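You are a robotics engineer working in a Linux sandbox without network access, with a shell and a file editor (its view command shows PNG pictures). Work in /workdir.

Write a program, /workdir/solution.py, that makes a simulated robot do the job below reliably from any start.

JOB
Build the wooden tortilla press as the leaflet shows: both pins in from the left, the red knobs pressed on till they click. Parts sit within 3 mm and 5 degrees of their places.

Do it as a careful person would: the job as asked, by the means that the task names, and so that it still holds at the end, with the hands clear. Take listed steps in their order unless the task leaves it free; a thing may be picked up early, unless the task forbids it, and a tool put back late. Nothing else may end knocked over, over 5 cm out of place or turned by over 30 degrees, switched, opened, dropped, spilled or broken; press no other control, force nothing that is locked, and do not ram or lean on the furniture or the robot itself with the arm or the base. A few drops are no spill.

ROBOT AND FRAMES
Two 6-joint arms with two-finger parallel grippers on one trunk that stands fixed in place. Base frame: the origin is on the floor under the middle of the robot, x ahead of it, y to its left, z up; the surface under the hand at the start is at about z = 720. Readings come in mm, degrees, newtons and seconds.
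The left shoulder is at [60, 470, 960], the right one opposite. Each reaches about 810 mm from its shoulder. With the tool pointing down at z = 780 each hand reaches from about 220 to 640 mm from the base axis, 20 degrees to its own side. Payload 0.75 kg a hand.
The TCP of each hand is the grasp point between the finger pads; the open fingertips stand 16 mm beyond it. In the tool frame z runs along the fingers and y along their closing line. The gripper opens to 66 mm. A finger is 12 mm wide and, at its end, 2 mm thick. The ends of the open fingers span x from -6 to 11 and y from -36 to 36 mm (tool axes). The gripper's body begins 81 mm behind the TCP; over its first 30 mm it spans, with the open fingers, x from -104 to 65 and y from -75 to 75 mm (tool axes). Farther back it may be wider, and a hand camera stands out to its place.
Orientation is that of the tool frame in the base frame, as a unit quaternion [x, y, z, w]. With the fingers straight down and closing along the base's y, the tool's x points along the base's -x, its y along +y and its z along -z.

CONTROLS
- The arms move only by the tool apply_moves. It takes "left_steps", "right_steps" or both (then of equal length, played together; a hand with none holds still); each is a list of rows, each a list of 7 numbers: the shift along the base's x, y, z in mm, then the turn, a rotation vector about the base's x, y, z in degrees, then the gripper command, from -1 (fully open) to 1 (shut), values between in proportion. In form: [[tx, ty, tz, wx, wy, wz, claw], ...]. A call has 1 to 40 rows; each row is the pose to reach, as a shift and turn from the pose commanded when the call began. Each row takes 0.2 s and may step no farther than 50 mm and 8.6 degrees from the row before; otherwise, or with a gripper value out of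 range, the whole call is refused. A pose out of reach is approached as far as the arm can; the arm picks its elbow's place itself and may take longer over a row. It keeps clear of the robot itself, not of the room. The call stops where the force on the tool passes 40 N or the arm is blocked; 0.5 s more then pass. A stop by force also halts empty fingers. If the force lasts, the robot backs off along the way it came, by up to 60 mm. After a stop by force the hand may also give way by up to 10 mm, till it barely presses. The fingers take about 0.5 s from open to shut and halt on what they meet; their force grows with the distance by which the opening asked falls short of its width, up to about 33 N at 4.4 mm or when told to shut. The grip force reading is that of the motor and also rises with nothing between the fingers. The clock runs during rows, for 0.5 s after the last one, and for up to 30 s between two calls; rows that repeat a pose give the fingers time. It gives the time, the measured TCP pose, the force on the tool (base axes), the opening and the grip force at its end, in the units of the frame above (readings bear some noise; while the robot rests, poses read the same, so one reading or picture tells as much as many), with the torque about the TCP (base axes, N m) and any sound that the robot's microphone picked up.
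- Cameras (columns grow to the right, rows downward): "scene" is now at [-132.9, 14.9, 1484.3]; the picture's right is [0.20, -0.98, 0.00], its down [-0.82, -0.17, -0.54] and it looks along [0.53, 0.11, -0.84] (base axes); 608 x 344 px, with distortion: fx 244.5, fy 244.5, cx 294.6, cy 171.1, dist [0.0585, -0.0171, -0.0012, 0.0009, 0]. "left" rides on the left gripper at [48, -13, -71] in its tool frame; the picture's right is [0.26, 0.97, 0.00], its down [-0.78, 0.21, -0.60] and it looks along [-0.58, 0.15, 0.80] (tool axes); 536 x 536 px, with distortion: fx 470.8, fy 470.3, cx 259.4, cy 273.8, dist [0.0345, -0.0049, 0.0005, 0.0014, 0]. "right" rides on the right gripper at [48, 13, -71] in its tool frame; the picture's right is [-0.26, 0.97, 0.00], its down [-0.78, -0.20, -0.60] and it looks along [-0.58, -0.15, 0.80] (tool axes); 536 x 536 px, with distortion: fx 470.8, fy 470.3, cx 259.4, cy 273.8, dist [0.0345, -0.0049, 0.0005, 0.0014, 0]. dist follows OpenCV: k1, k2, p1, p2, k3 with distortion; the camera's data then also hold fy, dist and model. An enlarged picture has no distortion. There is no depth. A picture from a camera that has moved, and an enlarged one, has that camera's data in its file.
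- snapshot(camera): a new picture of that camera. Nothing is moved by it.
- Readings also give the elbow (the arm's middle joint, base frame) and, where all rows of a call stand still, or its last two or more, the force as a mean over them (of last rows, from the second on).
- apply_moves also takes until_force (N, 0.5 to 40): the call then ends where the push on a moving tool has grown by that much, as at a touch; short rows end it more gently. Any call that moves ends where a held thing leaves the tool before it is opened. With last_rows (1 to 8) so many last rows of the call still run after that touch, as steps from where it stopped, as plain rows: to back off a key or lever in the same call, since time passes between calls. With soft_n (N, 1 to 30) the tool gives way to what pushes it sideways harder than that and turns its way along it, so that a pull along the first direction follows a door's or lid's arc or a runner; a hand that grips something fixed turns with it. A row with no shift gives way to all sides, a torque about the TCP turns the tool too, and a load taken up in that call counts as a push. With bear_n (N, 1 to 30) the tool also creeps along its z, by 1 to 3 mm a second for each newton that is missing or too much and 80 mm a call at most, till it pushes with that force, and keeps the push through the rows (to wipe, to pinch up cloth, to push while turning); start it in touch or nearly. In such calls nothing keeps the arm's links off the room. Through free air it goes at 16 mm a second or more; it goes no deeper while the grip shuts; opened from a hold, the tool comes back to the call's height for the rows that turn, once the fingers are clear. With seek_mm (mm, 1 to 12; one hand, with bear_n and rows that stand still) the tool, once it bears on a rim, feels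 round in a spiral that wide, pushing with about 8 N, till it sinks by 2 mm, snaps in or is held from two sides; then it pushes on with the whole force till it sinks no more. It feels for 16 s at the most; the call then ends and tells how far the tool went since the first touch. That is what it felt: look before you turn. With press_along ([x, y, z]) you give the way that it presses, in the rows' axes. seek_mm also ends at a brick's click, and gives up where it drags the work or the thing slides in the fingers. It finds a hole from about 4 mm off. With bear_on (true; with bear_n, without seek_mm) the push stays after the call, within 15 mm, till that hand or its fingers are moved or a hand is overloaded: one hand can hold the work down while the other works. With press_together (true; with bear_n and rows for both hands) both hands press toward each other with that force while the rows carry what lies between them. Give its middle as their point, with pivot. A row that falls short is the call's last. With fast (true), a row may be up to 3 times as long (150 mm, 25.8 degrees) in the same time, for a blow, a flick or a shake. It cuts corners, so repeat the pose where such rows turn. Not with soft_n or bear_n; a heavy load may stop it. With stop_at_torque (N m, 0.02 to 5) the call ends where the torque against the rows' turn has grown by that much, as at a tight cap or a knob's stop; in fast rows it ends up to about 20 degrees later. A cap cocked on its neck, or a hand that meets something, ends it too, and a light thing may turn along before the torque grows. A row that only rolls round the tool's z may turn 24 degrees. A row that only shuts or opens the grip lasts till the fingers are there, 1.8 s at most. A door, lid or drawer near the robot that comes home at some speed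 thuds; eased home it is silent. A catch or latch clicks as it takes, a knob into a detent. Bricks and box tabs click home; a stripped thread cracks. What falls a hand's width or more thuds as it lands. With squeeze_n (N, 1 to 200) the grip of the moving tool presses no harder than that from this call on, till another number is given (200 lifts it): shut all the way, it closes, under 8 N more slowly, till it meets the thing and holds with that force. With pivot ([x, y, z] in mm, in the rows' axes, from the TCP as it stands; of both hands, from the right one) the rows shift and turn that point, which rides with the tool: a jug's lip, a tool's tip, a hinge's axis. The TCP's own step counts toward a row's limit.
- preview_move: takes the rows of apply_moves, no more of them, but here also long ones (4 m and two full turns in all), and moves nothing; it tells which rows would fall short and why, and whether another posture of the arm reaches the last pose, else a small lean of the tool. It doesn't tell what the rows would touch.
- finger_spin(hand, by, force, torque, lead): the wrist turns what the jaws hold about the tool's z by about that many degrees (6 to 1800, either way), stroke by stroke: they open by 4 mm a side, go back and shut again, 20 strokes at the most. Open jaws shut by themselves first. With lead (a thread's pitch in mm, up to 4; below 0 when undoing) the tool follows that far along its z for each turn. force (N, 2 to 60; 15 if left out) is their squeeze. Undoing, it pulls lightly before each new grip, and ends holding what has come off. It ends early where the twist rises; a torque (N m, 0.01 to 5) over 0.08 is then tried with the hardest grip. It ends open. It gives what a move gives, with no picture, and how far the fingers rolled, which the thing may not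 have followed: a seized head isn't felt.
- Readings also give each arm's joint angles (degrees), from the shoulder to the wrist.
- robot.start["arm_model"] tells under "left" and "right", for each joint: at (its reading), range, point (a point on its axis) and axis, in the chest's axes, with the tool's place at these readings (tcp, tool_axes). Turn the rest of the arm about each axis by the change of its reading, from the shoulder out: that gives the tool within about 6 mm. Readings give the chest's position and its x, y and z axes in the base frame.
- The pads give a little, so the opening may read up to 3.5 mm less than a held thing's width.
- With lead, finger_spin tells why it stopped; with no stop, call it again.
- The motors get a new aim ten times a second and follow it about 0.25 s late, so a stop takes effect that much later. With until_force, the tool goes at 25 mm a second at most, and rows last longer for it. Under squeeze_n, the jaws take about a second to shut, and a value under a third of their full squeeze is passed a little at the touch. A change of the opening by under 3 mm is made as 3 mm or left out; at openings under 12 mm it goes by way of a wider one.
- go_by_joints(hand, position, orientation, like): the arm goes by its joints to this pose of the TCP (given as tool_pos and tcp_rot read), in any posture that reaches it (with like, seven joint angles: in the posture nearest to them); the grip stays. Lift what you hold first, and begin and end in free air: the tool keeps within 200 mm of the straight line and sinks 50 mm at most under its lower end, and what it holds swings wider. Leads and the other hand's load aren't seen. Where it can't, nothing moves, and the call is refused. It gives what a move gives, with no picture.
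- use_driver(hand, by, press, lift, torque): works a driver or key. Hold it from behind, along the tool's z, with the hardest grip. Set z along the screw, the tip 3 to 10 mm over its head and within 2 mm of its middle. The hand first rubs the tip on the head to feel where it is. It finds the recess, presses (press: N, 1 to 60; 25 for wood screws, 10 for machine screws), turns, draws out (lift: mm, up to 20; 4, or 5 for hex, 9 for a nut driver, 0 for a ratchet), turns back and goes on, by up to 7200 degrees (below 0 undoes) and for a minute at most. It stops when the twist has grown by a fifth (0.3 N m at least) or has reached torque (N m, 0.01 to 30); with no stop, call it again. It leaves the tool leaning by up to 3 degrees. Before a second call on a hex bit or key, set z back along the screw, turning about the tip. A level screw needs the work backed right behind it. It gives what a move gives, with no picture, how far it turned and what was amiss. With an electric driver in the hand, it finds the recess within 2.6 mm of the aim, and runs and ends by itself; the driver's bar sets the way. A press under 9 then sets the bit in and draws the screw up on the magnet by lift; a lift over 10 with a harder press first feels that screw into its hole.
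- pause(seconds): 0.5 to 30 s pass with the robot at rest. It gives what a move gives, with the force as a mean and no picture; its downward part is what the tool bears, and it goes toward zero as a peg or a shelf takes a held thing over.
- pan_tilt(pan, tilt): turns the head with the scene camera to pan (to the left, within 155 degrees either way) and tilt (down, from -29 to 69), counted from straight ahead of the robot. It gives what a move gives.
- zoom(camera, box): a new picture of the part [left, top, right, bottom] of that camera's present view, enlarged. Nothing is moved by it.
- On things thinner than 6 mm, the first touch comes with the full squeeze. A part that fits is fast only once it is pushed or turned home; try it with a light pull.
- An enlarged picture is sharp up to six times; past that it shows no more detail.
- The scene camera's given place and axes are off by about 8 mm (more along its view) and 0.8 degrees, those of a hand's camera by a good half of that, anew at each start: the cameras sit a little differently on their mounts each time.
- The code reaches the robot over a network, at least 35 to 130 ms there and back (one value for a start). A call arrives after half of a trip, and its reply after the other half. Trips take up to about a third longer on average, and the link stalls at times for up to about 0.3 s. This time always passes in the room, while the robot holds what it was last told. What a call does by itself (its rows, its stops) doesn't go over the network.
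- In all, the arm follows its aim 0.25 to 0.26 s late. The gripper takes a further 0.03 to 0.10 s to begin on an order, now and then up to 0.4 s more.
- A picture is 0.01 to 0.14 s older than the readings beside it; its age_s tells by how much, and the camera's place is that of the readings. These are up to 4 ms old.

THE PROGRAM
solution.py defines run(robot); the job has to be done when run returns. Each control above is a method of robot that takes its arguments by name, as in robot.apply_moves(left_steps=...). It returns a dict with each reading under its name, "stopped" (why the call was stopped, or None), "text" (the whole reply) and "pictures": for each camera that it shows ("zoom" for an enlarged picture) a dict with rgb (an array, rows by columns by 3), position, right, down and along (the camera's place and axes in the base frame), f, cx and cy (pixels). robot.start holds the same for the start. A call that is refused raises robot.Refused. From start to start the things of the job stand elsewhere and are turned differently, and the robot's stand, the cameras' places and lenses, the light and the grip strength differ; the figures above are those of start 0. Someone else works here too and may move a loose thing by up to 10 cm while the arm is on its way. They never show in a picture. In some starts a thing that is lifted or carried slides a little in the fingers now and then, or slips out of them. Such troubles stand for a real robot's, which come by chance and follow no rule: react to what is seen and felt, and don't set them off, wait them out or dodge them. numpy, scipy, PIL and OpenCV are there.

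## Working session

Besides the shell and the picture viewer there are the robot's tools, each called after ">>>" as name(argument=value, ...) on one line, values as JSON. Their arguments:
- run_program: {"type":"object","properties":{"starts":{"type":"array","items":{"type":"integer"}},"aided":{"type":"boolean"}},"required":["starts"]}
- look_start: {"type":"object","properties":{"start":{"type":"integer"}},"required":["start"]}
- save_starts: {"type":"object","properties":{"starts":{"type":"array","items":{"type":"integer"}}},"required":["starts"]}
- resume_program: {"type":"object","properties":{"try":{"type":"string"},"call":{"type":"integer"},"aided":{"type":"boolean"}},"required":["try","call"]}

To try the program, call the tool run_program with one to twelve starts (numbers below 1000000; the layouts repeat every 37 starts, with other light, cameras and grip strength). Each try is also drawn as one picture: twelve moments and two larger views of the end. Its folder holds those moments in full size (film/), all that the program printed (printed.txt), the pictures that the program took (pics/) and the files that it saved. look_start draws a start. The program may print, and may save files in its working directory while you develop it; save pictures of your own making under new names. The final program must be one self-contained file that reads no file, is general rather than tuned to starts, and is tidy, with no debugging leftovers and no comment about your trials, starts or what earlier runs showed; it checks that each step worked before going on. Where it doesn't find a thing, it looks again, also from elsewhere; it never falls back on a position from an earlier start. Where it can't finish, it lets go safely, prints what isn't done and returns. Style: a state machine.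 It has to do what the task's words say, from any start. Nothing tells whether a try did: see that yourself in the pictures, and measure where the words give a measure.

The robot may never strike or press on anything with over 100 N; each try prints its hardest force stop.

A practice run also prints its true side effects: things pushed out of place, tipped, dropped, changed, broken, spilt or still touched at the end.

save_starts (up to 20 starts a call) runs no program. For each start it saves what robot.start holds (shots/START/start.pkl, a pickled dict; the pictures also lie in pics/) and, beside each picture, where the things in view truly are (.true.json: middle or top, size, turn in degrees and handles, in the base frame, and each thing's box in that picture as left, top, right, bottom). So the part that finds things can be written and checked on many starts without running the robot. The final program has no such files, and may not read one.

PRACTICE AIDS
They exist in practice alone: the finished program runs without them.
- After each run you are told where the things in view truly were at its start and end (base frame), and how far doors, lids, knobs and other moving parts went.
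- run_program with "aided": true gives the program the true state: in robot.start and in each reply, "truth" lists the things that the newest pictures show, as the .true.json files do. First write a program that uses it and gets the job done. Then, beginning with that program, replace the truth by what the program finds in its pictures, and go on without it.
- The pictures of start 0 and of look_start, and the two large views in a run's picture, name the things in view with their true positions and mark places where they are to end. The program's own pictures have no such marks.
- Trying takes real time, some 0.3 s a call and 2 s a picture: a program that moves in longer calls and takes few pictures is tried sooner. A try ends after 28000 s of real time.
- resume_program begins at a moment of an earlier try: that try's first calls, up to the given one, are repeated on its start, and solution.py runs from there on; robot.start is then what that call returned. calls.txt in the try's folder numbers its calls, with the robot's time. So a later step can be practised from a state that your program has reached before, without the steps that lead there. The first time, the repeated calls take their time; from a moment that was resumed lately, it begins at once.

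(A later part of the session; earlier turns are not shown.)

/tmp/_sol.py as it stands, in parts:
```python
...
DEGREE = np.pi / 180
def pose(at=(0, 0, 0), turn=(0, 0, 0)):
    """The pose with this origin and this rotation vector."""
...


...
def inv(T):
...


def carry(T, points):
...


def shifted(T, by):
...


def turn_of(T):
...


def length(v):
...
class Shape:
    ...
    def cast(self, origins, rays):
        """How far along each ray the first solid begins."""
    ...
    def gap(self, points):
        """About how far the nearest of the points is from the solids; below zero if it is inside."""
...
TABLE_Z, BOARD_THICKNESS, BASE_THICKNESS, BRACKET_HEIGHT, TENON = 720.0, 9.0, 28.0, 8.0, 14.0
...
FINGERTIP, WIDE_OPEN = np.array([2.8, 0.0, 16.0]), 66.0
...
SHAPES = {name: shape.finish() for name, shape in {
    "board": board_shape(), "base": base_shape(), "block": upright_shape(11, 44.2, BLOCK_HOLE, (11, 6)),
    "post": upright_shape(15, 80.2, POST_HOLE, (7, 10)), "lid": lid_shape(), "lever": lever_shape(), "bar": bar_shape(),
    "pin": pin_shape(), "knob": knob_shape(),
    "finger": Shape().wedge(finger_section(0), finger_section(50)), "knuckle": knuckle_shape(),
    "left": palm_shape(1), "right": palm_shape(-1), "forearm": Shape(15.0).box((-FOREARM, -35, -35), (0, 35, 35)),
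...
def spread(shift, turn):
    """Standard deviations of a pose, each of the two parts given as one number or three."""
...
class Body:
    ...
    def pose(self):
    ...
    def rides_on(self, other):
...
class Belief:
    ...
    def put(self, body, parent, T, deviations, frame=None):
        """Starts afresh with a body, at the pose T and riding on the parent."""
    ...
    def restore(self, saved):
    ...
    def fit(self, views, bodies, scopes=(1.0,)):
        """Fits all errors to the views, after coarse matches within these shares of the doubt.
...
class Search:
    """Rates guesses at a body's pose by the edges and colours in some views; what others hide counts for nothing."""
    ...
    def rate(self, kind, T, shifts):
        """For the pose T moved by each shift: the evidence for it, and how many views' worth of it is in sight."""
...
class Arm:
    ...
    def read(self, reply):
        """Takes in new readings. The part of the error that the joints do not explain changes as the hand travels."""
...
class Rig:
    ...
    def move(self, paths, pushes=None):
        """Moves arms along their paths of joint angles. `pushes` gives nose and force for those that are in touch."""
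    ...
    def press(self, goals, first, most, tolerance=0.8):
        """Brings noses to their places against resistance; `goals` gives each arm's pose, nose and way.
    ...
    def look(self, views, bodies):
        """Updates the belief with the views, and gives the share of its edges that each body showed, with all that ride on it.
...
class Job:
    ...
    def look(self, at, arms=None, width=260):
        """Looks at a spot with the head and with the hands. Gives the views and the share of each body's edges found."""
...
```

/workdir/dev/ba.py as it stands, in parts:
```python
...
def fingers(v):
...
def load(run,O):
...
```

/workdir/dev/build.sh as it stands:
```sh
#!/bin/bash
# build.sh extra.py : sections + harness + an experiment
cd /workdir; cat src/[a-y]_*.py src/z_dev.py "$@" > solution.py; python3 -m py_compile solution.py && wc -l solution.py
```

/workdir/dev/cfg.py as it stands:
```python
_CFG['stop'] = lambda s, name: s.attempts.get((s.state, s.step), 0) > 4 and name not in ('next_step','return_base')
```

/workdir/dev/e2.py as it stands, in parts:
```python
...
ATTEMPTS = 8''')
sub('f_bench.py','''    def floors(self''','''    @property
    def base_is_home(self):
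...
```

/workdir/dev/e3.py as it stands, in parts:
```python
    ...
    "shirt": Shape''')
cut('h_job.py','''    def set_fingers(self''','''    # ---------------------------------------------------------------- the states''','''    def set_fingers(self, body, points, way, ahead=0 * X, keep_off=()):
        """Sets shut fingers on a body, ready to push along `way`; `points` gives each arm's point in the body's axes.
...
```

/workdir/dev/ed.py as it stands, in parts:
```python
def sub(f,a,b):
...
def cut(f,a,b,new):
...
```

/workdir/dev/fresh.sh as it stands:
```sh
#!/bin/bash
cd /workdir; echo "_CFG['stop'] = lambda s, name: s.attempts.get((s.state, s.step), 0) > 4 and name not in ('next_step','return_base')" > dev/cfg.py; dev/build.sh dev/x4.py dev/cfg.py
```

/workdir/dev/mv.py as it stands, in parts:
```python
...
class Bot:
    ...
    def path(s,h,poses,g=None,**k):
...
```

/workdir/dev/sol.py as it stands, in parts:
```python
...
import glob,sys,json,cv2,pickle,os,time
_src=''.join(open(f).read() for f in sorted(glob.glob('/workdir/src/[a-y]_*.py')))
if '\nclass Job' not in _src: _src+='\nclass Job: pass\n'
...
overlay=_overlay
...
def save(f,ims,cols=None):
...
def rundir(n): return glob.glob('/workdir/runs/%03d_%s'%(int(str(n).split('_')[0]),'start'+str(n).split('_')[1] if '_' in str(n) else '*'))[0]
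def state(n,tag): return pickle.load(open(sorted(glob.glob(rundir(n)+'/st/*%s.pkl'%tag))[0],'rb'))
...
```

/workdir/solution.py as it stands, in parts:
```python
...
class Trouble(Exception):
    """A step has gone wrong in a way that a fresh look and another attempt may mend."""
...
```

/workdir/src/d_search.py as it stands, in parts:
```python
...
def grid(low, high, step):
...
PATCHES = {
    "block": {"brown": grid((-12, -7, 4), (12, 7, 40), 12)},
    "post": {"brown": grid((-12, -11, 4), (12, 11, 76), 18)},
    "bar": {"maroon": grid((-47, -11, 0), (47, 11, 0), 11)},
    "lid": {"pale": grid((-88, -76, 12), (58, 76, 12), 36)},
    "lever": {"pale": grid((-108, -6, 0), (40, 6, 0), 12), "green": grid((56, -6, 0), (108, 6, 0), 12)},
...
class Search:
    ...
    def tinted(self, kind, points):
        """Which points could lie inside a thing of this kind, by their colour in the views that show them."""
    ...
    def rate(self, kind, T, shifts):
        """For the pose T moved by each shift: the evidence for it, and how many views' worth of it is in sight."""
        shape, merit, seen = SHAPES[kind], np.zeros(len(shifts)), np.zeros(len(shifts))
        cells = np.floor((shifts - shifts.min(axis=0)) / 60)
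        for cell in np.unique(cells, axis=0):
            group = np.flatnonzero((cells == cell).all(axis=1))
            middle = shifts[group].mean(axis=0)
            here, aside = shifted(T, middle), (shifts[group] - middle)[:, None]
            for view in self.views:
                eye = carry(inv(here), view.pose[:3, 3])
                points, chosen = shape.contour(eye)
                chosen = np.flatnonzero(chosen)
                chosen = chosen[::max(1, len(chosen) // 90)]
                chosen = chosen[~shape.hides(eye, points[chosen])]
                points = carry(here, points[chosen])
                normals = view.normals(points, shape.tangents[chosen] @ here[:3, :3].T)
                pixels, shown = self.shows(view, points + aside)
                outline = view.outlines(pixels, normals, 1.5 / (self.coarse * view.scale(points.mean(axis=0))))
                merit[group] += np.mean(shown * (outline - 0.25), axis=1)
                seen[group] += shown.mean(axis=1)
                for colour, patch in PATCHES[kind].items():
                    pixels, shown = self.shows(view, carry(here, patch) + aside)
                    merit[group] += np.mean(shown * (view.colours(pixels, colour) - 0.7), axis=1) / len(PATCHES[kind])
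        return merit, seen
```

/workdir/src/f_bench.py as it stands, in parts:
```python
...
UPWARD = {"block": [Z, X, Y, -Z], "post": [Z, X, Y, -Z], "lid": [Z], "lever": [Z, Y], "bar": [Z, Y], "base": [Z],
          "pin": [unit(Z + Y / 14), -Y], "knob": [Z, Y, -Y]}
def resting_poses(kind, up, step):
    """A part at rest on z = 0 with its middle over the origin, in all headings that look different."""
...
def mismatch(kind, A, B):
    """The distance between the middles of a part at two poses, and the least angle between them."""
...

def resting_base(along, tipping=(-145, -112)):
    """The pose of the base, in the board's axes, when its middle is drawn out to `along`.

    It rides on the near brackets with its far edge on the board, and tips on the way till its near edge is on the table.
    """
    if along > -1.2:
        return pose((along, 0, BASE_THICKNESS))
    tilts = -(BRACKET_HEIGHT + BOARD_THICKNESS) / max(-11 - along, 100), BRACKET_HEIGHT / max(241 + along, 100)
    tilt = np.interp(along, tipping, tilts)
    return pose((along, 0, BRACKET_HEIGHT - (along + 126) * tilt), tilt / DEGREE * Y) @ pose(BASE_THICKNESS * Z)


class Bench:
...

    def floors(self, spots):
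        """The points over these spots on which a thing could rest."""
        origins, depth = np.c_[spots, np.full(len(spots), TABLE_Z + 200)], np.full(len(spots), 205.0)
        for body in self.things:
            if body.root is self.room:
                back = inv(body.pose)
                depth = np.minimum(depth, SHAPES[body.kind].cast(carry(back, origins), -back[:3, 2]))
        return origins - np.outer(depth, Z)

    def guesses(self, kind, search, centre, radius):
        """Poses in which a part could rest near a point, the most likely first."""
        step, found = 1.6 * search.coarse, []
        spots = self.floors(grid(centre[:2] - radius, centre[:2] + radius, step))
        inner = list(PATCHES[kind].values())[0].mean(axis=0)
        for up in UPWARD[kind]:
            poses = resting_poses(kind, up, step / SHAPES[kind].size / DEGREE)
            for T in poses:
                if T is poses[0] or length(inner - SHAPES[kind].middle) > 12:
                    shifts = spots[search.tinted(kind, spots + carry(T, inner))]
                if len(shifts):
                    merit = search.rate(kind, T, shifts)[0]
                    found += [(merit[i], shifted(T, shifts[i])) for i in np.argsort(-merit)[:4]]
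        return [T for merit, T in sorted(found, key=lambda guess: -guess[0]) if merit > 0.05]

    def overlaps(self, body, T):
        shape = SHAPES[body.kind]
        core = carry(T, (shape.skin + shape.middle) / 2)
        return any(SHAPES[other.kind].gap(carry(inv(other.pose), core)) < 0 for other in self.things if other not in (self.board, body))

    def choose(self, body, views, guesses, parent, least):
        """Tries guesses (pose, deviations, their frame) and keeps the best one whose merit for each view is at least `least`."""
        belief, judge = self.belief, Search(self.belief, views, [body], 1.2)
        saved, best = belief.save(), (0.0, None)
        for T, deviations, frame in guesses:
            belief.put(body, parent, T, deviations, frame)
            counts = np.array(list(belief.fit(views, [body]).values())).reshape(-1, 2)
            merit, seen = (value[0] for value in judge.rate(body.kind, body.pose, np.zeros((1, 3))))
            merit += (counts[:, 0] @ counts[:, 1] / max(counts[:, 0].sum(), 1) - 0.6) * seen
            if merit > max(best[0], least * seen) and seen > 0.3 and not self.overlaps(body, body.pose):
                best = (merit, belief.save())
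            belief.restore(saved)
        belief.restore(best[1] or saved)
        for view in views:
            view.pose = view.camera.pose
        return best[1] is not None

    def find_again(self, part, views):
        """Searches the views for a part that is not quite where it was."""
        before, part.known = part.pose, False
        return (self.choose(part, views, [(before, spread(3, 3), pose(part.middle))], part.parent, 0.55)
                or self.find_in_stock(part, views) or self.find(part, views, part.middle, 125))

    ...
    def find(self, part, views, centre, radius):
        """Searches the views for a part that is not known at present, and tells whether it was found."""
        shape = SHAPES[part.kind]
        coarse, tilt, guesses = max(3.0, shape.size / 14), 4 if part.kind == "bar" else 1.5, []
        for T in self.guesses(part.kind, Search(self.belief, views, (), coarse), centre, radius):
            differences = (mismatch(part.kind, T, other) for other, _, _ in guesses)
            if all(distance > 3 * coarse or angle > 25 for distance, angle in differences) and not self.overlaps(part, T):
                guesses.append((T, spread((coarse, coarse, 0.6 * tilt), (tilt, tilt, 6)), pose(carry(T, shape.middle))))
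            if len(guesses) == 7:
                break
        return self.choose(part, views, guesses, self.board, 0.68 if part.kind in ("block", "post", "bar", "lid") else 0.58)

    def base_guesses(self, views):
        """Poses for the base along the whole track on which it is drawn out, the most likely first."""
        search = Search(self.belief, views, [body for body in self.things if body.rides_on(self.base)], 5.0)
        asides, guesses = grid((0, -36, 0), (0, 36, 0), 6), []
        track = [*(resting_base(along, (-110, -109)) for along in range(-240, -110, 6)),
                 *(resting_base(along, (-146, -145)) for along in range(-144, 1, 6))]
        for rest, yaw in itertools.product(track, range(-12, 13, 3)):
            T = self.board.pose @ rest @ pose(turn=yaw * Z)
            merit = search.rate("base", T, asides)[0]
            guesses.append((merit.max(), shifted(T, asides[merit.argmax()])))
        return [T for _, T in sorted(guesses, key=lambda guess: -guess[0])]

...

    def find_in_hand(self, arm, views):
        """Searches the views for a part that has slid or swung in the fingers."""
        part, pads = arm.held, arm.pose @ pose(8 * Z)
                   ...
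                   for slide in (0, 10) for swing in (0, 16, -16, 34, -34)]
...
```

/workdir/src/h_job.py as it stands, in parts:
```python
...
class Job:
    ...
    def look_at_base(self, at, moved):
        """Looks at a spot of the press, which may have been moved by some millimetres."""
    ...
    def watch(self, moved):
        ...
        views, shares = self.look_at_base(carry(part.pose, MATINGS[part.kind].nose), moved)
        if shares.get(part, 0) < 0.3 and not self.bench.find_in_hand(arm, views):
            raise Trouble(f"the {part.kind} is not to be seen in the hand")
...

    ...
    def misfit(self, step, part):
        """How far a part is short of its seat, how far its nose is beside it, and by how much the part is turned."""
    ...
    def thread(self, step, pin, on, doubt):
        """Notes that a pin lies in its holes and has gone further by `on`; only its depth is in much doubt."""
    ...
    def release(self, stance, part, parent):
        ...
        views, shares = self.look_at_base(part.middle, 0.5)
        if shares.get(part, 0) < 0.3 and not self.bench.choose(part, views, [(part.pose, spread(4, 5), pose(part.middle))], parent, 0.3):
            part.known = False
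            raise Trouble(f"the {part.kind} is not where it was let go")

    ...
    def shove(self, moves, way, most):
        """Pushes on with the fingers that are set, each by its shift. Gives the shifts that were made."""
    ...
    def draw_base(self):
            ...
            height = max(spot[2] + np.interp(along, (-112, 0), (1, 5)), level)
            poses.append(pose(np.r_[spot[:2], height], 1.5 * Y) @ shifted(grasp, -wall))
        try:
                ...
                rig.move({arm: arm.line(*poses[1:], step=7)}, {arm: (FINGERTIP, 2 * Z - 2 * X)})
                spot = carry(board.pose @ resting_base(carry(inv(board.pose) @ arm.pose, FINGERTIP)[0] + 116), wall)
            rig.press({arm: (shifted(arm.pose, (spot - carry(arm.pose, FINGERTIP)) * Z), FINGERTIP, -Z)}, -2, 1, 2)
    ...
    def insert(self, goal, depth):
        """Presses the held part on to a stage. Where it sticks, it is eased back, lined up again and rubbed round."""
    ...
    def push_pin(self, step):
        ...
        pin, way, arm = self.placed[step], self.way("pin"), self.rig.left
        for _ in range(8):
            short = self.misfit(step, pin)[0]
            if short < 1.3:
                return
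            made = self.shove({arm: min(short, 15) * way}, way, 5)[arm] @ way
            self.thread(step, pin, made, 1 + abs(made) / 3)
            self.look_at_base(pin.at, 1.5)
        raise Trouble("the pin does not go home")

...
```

```bash
cd /workdir/dev; cat > t_cred.py <<'E'
from sol import *
import sol,sys,types
sys.modules['sol']=sol
for run in sys.argv[1:]:
  for f in sorted(glob.glob(rundir(run)+'/st/look*.pkl')):
    try: job,views,bodies,a,k,truth=pickle.load(open(f,'rb'))
    except Exception as e: print(f[-16:],'ERR',e);break
    if job.state.name not in('MATE','PUSH_HOME','SET_ASIDE'): continue
    tag=f[-12:-4]
    line=[l for l in open(rundir(run)+'/dev.txt') if 'look '+tag in l][0]
    import re
    sh=[float(x) for x in re.findall(job.step.kind+r' ([\d.]+)',line.split('|')[0])]
    if not sh or min(sh)>=0.75: continue
    shares=job.rig.look(views,bodies)
    for b,s in shares.items():
        if b.kind==job.step.kind and s<0.75:
            m,seen=(v[0] for v in Search(job.belief,views,[b],1.2).rate(b.kind,b.pose,np.zeros((1,3))))
            print(run,tag,b.kind,'held' if b is job.arm.held else 'placed' if b.rides_on(job.base) else 'loose','share %.2f rate %.2f seen %.2f'%(s,m/max(seen,1e-3),seen))
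E
timeout 500 python t_cred.py 25 24 23 26_2 26_3 28_5 2>&1 | grep -v loose | head -70
```

```text
23 0435_002 lever held share 0.67 rate 0.43 seen 1.12
23 0439_003 lever held share 0.66 rate 0.46 seen 1.11
23 0443_004 lever held share 0.64 rate 0.36 seen 1.10
23 0450_005 lever held share 0.51 rate 0.16 seen 1.05
23 0455_006 lever held share 0.56 rate 0.27 seen 1.06
23 0460_007 lever held share 0.65 rate 0.43 seen 1.07
23 0474_010 lever placed share 0.70 rate 0.59 seen 1.03
26_2 0096_017 block held share 0.55 rate -0.53 seen 1.90
26_2 0101_018 block held share 0.46 rate -0.34 seen 1.23
26_2 0104_019 block held share 0.51 rate -0.32 seen 1.24
26_2 0120_022 block held share 0.50 rate -0.36 seen 1.29
26_2 0125_023 block held share 0.46 rate -0.38 seen 1.29
26_2 0128_024 block held share 0.43 rate -0.42 seen 1.29
26_2 0144_027 block held share 0.45 rate -0.37 seen 1.31
26_2 0147_028 block held share 0.44 rate -0.37 seen 1.31
26_2 0151_029 block held share 0.45 rate -0.38 seen 1.32
26_2 0166_032 block held share 0.47 rate -0.35 seen 1.29
26_2 0169_033 block held share 0.44 rate -0.35 seen 1.31
26_2 0172_034 block held share 0.48 rate -0.42 seen 1.30
26_3 0223_044 lid held share 0.55 rate 0.52 seen 0.50
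26_3 0223_045 lid held share 0.55 rate 0.52 seen 0.50
26_3 0223_046 lid held share 0.56 rate 0.57 seen 0.51
26_3 0223_047 lid held share 0.55 rate 0.52 seen 0.50
26_3 0242_049 lid held share 0.69 rate 0.56 seen 0.58
26_3 0250_050 lid held share 0.67 rate 0.63 seen 0.59
26_3 0250_051 lid held share 0.66 rate 0.67 seen 0.59
26_3 0250_052 lid held share 0.68 rate 0.62 seen 0.59
26_3 0250_053 lid held share 0.65 rate 0.62 seen 0.58
26_3 0534_105 lever held share 0.68 rate 0.61 seen 0.87
26_3 0555_108 lever placed share 0.74 rate 0.73 seen 0.66
26_3 0607_117 lever placed share 0.62 rate 0.75 seen 0.95
28_5 0152_026 post held share 0.47 rate 0.23 seen 1.72
28_5 0156_027 post held share 0.46 rate 0.17 seen 0.99
28_5 0162_028 post held share 0.44 rate 0.18 seen 0.98
28_5 0175_029 post held share 0.47 rate 0.18 seen 0.97
28_5 0180_030 post held share 0.45 rate 0.18 seen 0.95
28_5 0186_031 post held share 0.46 rate 0.17 seen 0.95
28_5 0192_032 post held share 0.47 rate 0.18 seen 0.93
28_5 0196_033 post held share 0.34 rate 0.22 seen 0.93
28_5 0196_034 post held share 0.33 rate 0.22 seen 0.93
28_5 0196_035 post held share 0.33 rate 0.22 seen 0.93
28_5 0196_036 post held share 0.33 rate 0.22 seen 0.93
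28_5 0200_037 post held share 0.43 rate 0.12 seen 0.97
28_5 0210_038 post held share 0.37 rate 0.18 seen 0.97
28_5 0222_039 post held share 0.37 rate 0.42 seen 1.00
28_5 0226_040 post held share 0.34 rate 0.33 seen 1.00
28_5 0230_041 post placed share 0.27 rate -0.53 seen 1.23
28_5 0230_042 post placed share 0.27 rate -0.53 seen 1.23
28_5 0230_043 post placed share 0.27 rate -0.68 seen 1.18
28_5 0230_044 post placed share 0.24 rate -0.69 seen 1.15
28_5 0257_050 post held share 0.30 rate 0.29 seen 0.90
```

```bash
cd /workdir/dev; cat ed.py; cat > /tmp/e.py <<'E'
import sys; sys.path.insert(0,'/workdir/dev')
from ed import *
F='f_bench.py'
cut(F,'    def floors(self, spots):','    def overlaps(self','''    def floors(self, spots):
        """The points over these spots on which a thing could rest: the level ones, and those on the press, with its tilt."""
        origins, depth = np.c_[spots, np.full(len(spots), TABLE_Z + 200)], np.full(len(spots), 205.0)
        tilted = np.zeros(len(spots), bool)
        for body in self.things:
            if body.root is self.room:
                back = inv(body.pose)
                reach = SHAPES[body.kind].cast(carry(back, origins), -back[:3, 2])
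                tilted, depth = np.where(reach < depth, body.rides_on(self.base), tilted), np.minimum(depth, reach)
        points = origins - np.outer(depth, Z)
        return (points[~tilted], pose()), (points[tilted], pose(turn=turn_of(self.base.pose)))

    def guesses(self, kind, search, centre, radius):
        """Poses in which a part could rest near a point, the most likely first."""
        step, found = 1.6 * search.coarse, []
        inner = list(PATCHES[kind].values())[0].mean(axis=0)
        for (spots, tilt), up in itertools.product(self.floors(grid(centre[:2] - radius, centre[:2] + radius, step)), UPWARD[kind]):
            poses = [tilt @ T for T in resting_poses(kind, up, step / SHAPES[kind].size / DEGREE) if len(spots)]
            for T in poses:
                if T is poses[0] or length(inner - SHAPES[kind].middle) > 12:
                    shifts = spots[search.tinted(kind, spots + carry(T, inner))]
                if len(shifts):
                    merit = search.rate(kind, T, shifts)[0]
                    found += [(merit[i], shifted(T, shifts[i])) for i in np.argsort(-merit)[:4]]
        return [T for merit, T in sorted(found, key=lambda guess: -guess[0]) if merit > 0.05]

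''')
cut(F,'    def choose(self, body','    def find_again','''    def merit(self, body, views, shares):
        """How well the views bear out a body's pose, for each view's worth of it that is in sight."""
        merit, seen = Search(self.belief, views, [body], 1.2).weigh(body, shares.get(body, 0))
        return merit / max(seen, 0.1)

    def choose(self, body, views, guesses, parent, least):
        """Tries guesses (pose, deviations, their frame) and keeps the best one whose merit for each view is at least `least`."""
        belief, judge = self.belief, Search(self.belief, views, [body], 1.2)
        saved, best = belief.save(), (0.0, None)
        for T, deviations, frame in guesses:
            belief.put(body, parent, T, deviations, frame)
            counts = np.array(list(belief.fit(views, [body]).values())).reshape(-1, 2)
            merit, seen = judge.weigh(body, counts[:, 0] @ counts[:, 1] / max(counts[:, 0].sum(), 1))
            if merit > max(best[0], least * seen) and seen > 0.3 and not self.overlaps(body, body.pose):
                best = (merit, belief.save())
            belief.restore(saved)
        belief.restore(best[1] or saved)
        for view in views:
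            view.pose = view.camera.pose
        return best[1] is not None

''')
s=open('/workdir/src/'+F).read()
s=s[:s.index('    def find_in_hand')]+'''    def find_in_hand(self, arm, views, shares):
        """Searches the views for a better pose of a part that may have slid or swung in the fingers. Tells whether it is seen."""
        part, pads, found = arm.held, arm.pose @ pose(FINGERTIP - 6 * Z), []
        search, slides = Search(self.belief, views, [part], 2.5), grid((-32, 0, -20), (32, 0, 32), 4) @ pads[:3, :3].T
        for swing in range(-90, 91, 6):
            T = pads @ pose(turn=swing * Y) @ inv(pads) @ part.pose
            merit = search.rate(part.kind, T, slides)[0]
            found += [(merit[i], shifted(T, slides[i])) for i in np.argsort(-merit)[:3]]
        pinched = [T for _, T in sorted(found, key=lambda guess: -guess[0]) if SHAPES[part.kind].gap((inv(T) @ pads)[None, :3, 3]) < 8]
        guesses = [(T, spread((2.5, 0.4, 2.5), (0.8, 3.5, 0.8)), pads) for T in [part.pose, *distinct(part.kind, pinched, 7, 10)[:3]]]
        present = self.merit(part, views, shares)
        return self.choose(part, views, guesses, arm.tool, max(0.3, present + 0.08)) or present > 0.3
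'''
open('/workdir/src/'+F,'w').write(s)
sub(F,'def resting_base(','''def distinct(kind, poses, distance, angle, most=7):
    """The first few of the poses that differ from each other by a distance or by an angle."""
    kept = []
    for T in poses:
        if all(np.any(np.greater(mismatch(kind, T, other), (distance, angle))) for other in kept):
            kept.append(T)
        if len(kept) == most:
            break
    return kept


def resting_base(''')
cut(F,'        shape = SHAPES[part.kind]\n        coarse, tilt','    def base_guesses','''        shape, least = SHAPES[part.kind], 0.68 if part.kind in ("block", "post", "bar", "lid") else 0.58
        coarse, tilt = max(3.0, shape.size / 14), 4 if part.kind == "bar" else 1.5
        poses = self.guesses(part.kind, Search(self.belief, views, (), coarse), centre, radius)
        poses = distinct(part.kind, (T for T in poses if not self.overlaps(part, T)), 3 * coarse, 25)
        flat, leaning = spread((coarse, coarse, 0.6 * tilt), (tilt, tilt, 6)), spread((2 * coarse, 2 * coarse, 8), (12, 12, 9))
        return any(self.choose(part, views, [(T, deviations, pose(carry(T, shape.middle))) for T in poses[:count]], self.board, least)
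                   for deviations, count in ((flat, 7), (leaning, 3)))

''')
sub('d_search.py','''        return merit, seen
''','''        return merit, seen

    def weigh(self, body, share):
        """The same for a fitted body, with the share of its edges that the fit has found."""
        merit, seen = (value[0] for value in self.rate(body.kind, body.pose, np.zeros((1, 3))))
        return merit + (share - 0.6) * seen, seen
''')
H='h_job.py'
sub(H,'''if shares.get(part, 0) < 0.3 and not self.bench.find_in_hand(arm, views):''','''if shares.get(part, 0) < 0.85 and not self.bench.find_in_hand(arm, views, shares):''')
sub(H,'''        if shares.get(part, 0) < 0.3 and not self.bench.choose(part, views, [(part.pose, spread(4, 5), pose(part.middle))], parent, 0.3):
''','''        nearby = [(part.pose, spread(4, 5), pose(part.middle))]
        if self.bench.merit(part, views, shares) < 0.35 and not self.bench.choose(part, views, nearby, parent, 0.35):
''')
cut(H,'''            poses.append(pose(np.r_[spot[:2], height]''','''                spot = carry(board.pose @ resting_base(carry(inv''','''            poses.append(pose(np.r_[spot[:2], height], np.interp(along, (-112, 0), (1.5, 3)) * Y) @ shifted(grasp, -wall))
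        try:
            start = carry(arm.pose, FINGERTIP)
            lifted = shifted(poses[0], start + (carry(poses[0], FINGERTIP) - start) * Z + X - carry(poses[0], FINGERTIP))
            if rig.press({arm: (lifted, FINGERTIP, Z)}, 4, 16, 2) > 4:
                spot = start
            else:
                rig.move({arm: arm.line(*poses[1:], step=7)}, {arm: (FINGERTIP, 3 * Z - 2 * X)})
''')
E
python /tmp/e.py; cat > t_hand.py <<'E'
from sol import *
import sol,sys
sys.modules['sol']=sol
ims=[]
for run,tag in [('28_5','look0152_026'),('28_5','look0156_027'),('28_5','look0257_050'),('26_3','look0242_049'),('26_3','look0534_105'),('23','look0450_005'),('26_2','look0096_017')]:
    job,views,bodies,a,k,truth=state(run,tag)
    shares=job.rig.look(views,bodies); arm=job.arm; part=arm.held; b=part.local
    t=time.time(); m=job.bench.merit(part,views,shares)
    r=job.bench.find_in_hand(arm,views,shares); t=time.time()-t
    d=inv(b)@part.local
    s2=job.rig.look(views,bodies)
    print(run,tag,part.kind,'share %.2f merit %.2f'%(shares[part],m),r,'moved',np.array(mismatch(part.kind,b,part.local)),'share %.2f merit %.2f'%(s2[part],job.bench.merit(part,views,s2)),'t %.1f'%t)
    ims.append(overlay(job.belief,views[1],[part]))
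save('/workdir/m.png',[cv2.resize(i,None,fx=.7,fy=.7) for i in ims],4)
E
python t_hand.py
```

```text
def sub(f,a,b):
    f='/workdir/src/'+f;s=open(f).read(); assert s.count(a)==1,(f,a,s.count(a)); open(f,'w').write(s.replace(a,b))
def cut(f,a,b,new):
    f='/workdir/src/'+f;s=open(f).read(); assert s.count(a)==1,(f,a,s.count(a)); i=s.index(a); j=s.index(b,i) if b else len(s); open(f,'w').write(s[:i]+new+s[j:])
28_5 look0152_026 post share 0.47 merit 0.10 True moved [21.83  1.04] share 0.88 merit 0.92 t 1.8
28_5 look0156_027 post share 0.46 merit 0.03 True moved [20.32  0.55] share 0.91 merit 0.94 t 1.5
28_5 look0257_050 post share 0.30 merit -0.01 True moved [ 3.63 11.02] share 0.94 merit 0.86 t 1.5
26_3 look0242_049 lid share 0.69 merit 0.65 True moved [1.29 5.91] share 0.95 merit 0.94 t 0.9
26_3 look0534_105 lever share 0.68 merit 0.70 True moved [0.36 6.79] share 0.98 merit 1.11 t 0.9
23 look0450_005 lever share 0.51 merit 0.07 True moved [ 6.02 10.6 ] share 0.68 merit 0.37 t 1.2
26_2 look0096_017 block share 0.55 merit -0.58 False moved [0.08 0.27] share 0.56 merit -0.57 t 0.8
```

View /workdir/m.png

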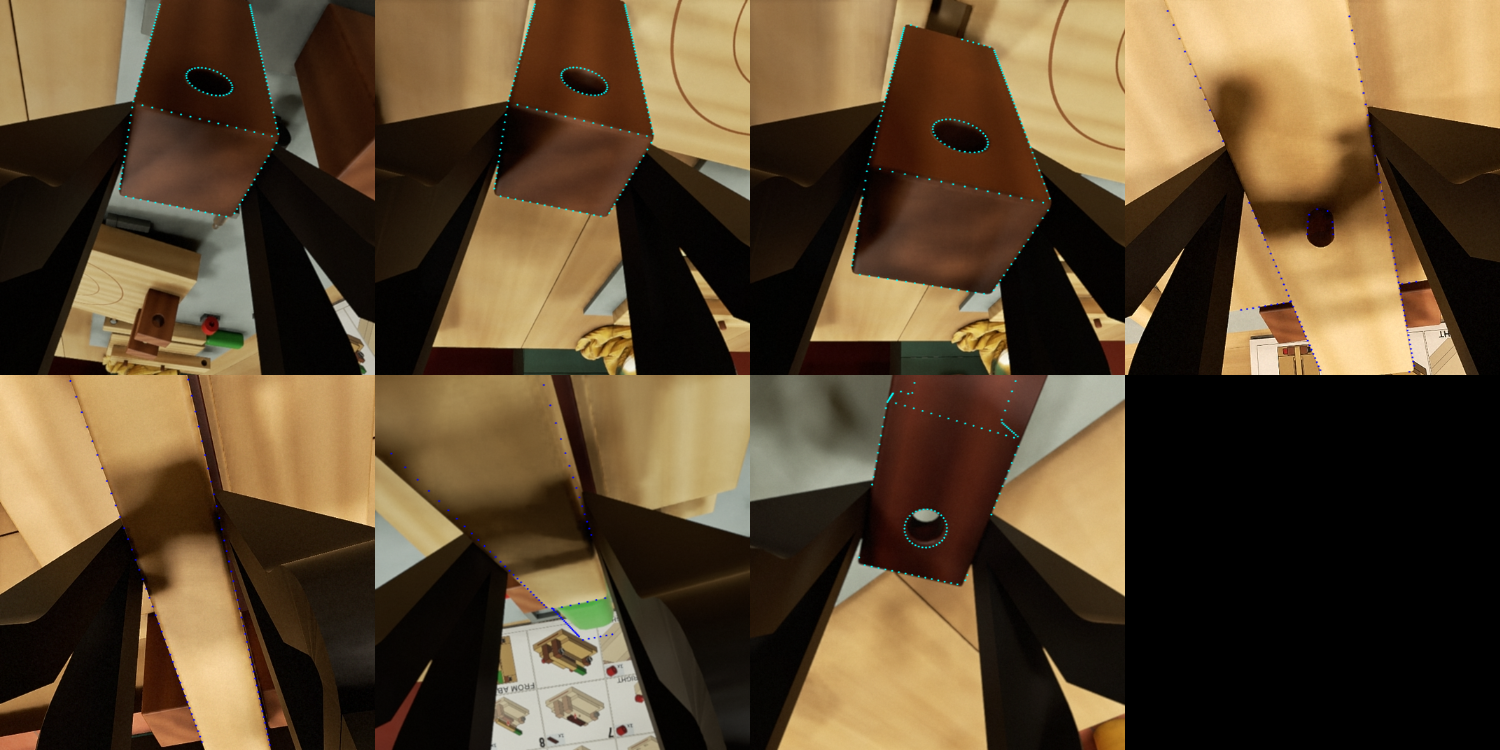

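```bash
cd /workdir; cat > /tmp/e.py <<'E'
import sys; sys.path.insert(0,'/workdir/dev')
from ed import *
H='h_job.py'
cut(H,'''        for _ in range(8):
            short = self.misfit(step, pin)[0]''','''        raise Trouble("the pin does not go home")''','''        for _ in range(8):
            short = max(self.misfit(step, pin)[0], 0)
            made = self.shove({arm: min(short + 1.2, 15) * way}, way, 5)[arm] @ way
            self.thread(step, pin, min(made, short), 1 + abs(made) / 3)
            self.look_at_base(pin.at, 1.5)
            if self.misfit(step, pin)[0] < 1.3:
                return
''')
E
python /tmp/e.py; for d in runs/027_* runs/028_* runs/026_*; do echo $d $(stat -c %y $d/st/$(ls -tr $d/st | head -1) | cut -c12-19) $(stat -c %y $d/st/$(ls -t $d/st | head -1) | cut -c12-19) $(tail -1 $d/dev.txt | cut -c1-12); done; df -h /workdir | tail -1; dev/fresh.sh; python -m pyflakes solution.py 2>&1 | head
```

```text
runs/027_start0 20:07:01 20:07:40 21 31 s
runs/027_start10 20:06:42 20:07:31 21 34 s
runs/027_start11 20:06:25 20:07:10 21 32 s
runs/027_start12 20:06:25 20:07:10 21 30 s
runs/027_start2 20:06:41 20:07:23 21 29 s
runs/027_start3 20:07:00 20:07:42 21 32 s
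runs/027_start4 20:06:25 20:07:08 21 31 s
runs/027_start5 20:06:42 20:07:25 21 31 s
runs/027_start6 20:07:01 20:07:42 21 32 s
runs/027_start7 20:06:56 20:07:34 21 30 s
runs/027_start8 20:06:25 20:07:10 21 32 s
runs/027_start9 20:06:42 20:07:26 21 33 s
runs/028_start10 20:27:45 20:30:45 105 149 s
runs/028_start5 20:27:45 20:45:22 417 763 s
runs/026_start2 19:17:25 19:24:38 178 292 s
runs/026_start3 19:17:25 19:44:39 613 798 s
/dev/vda        252G  3.8G   78G   5% /
2531 solution.py
python3.13: No module named pyflakes
```

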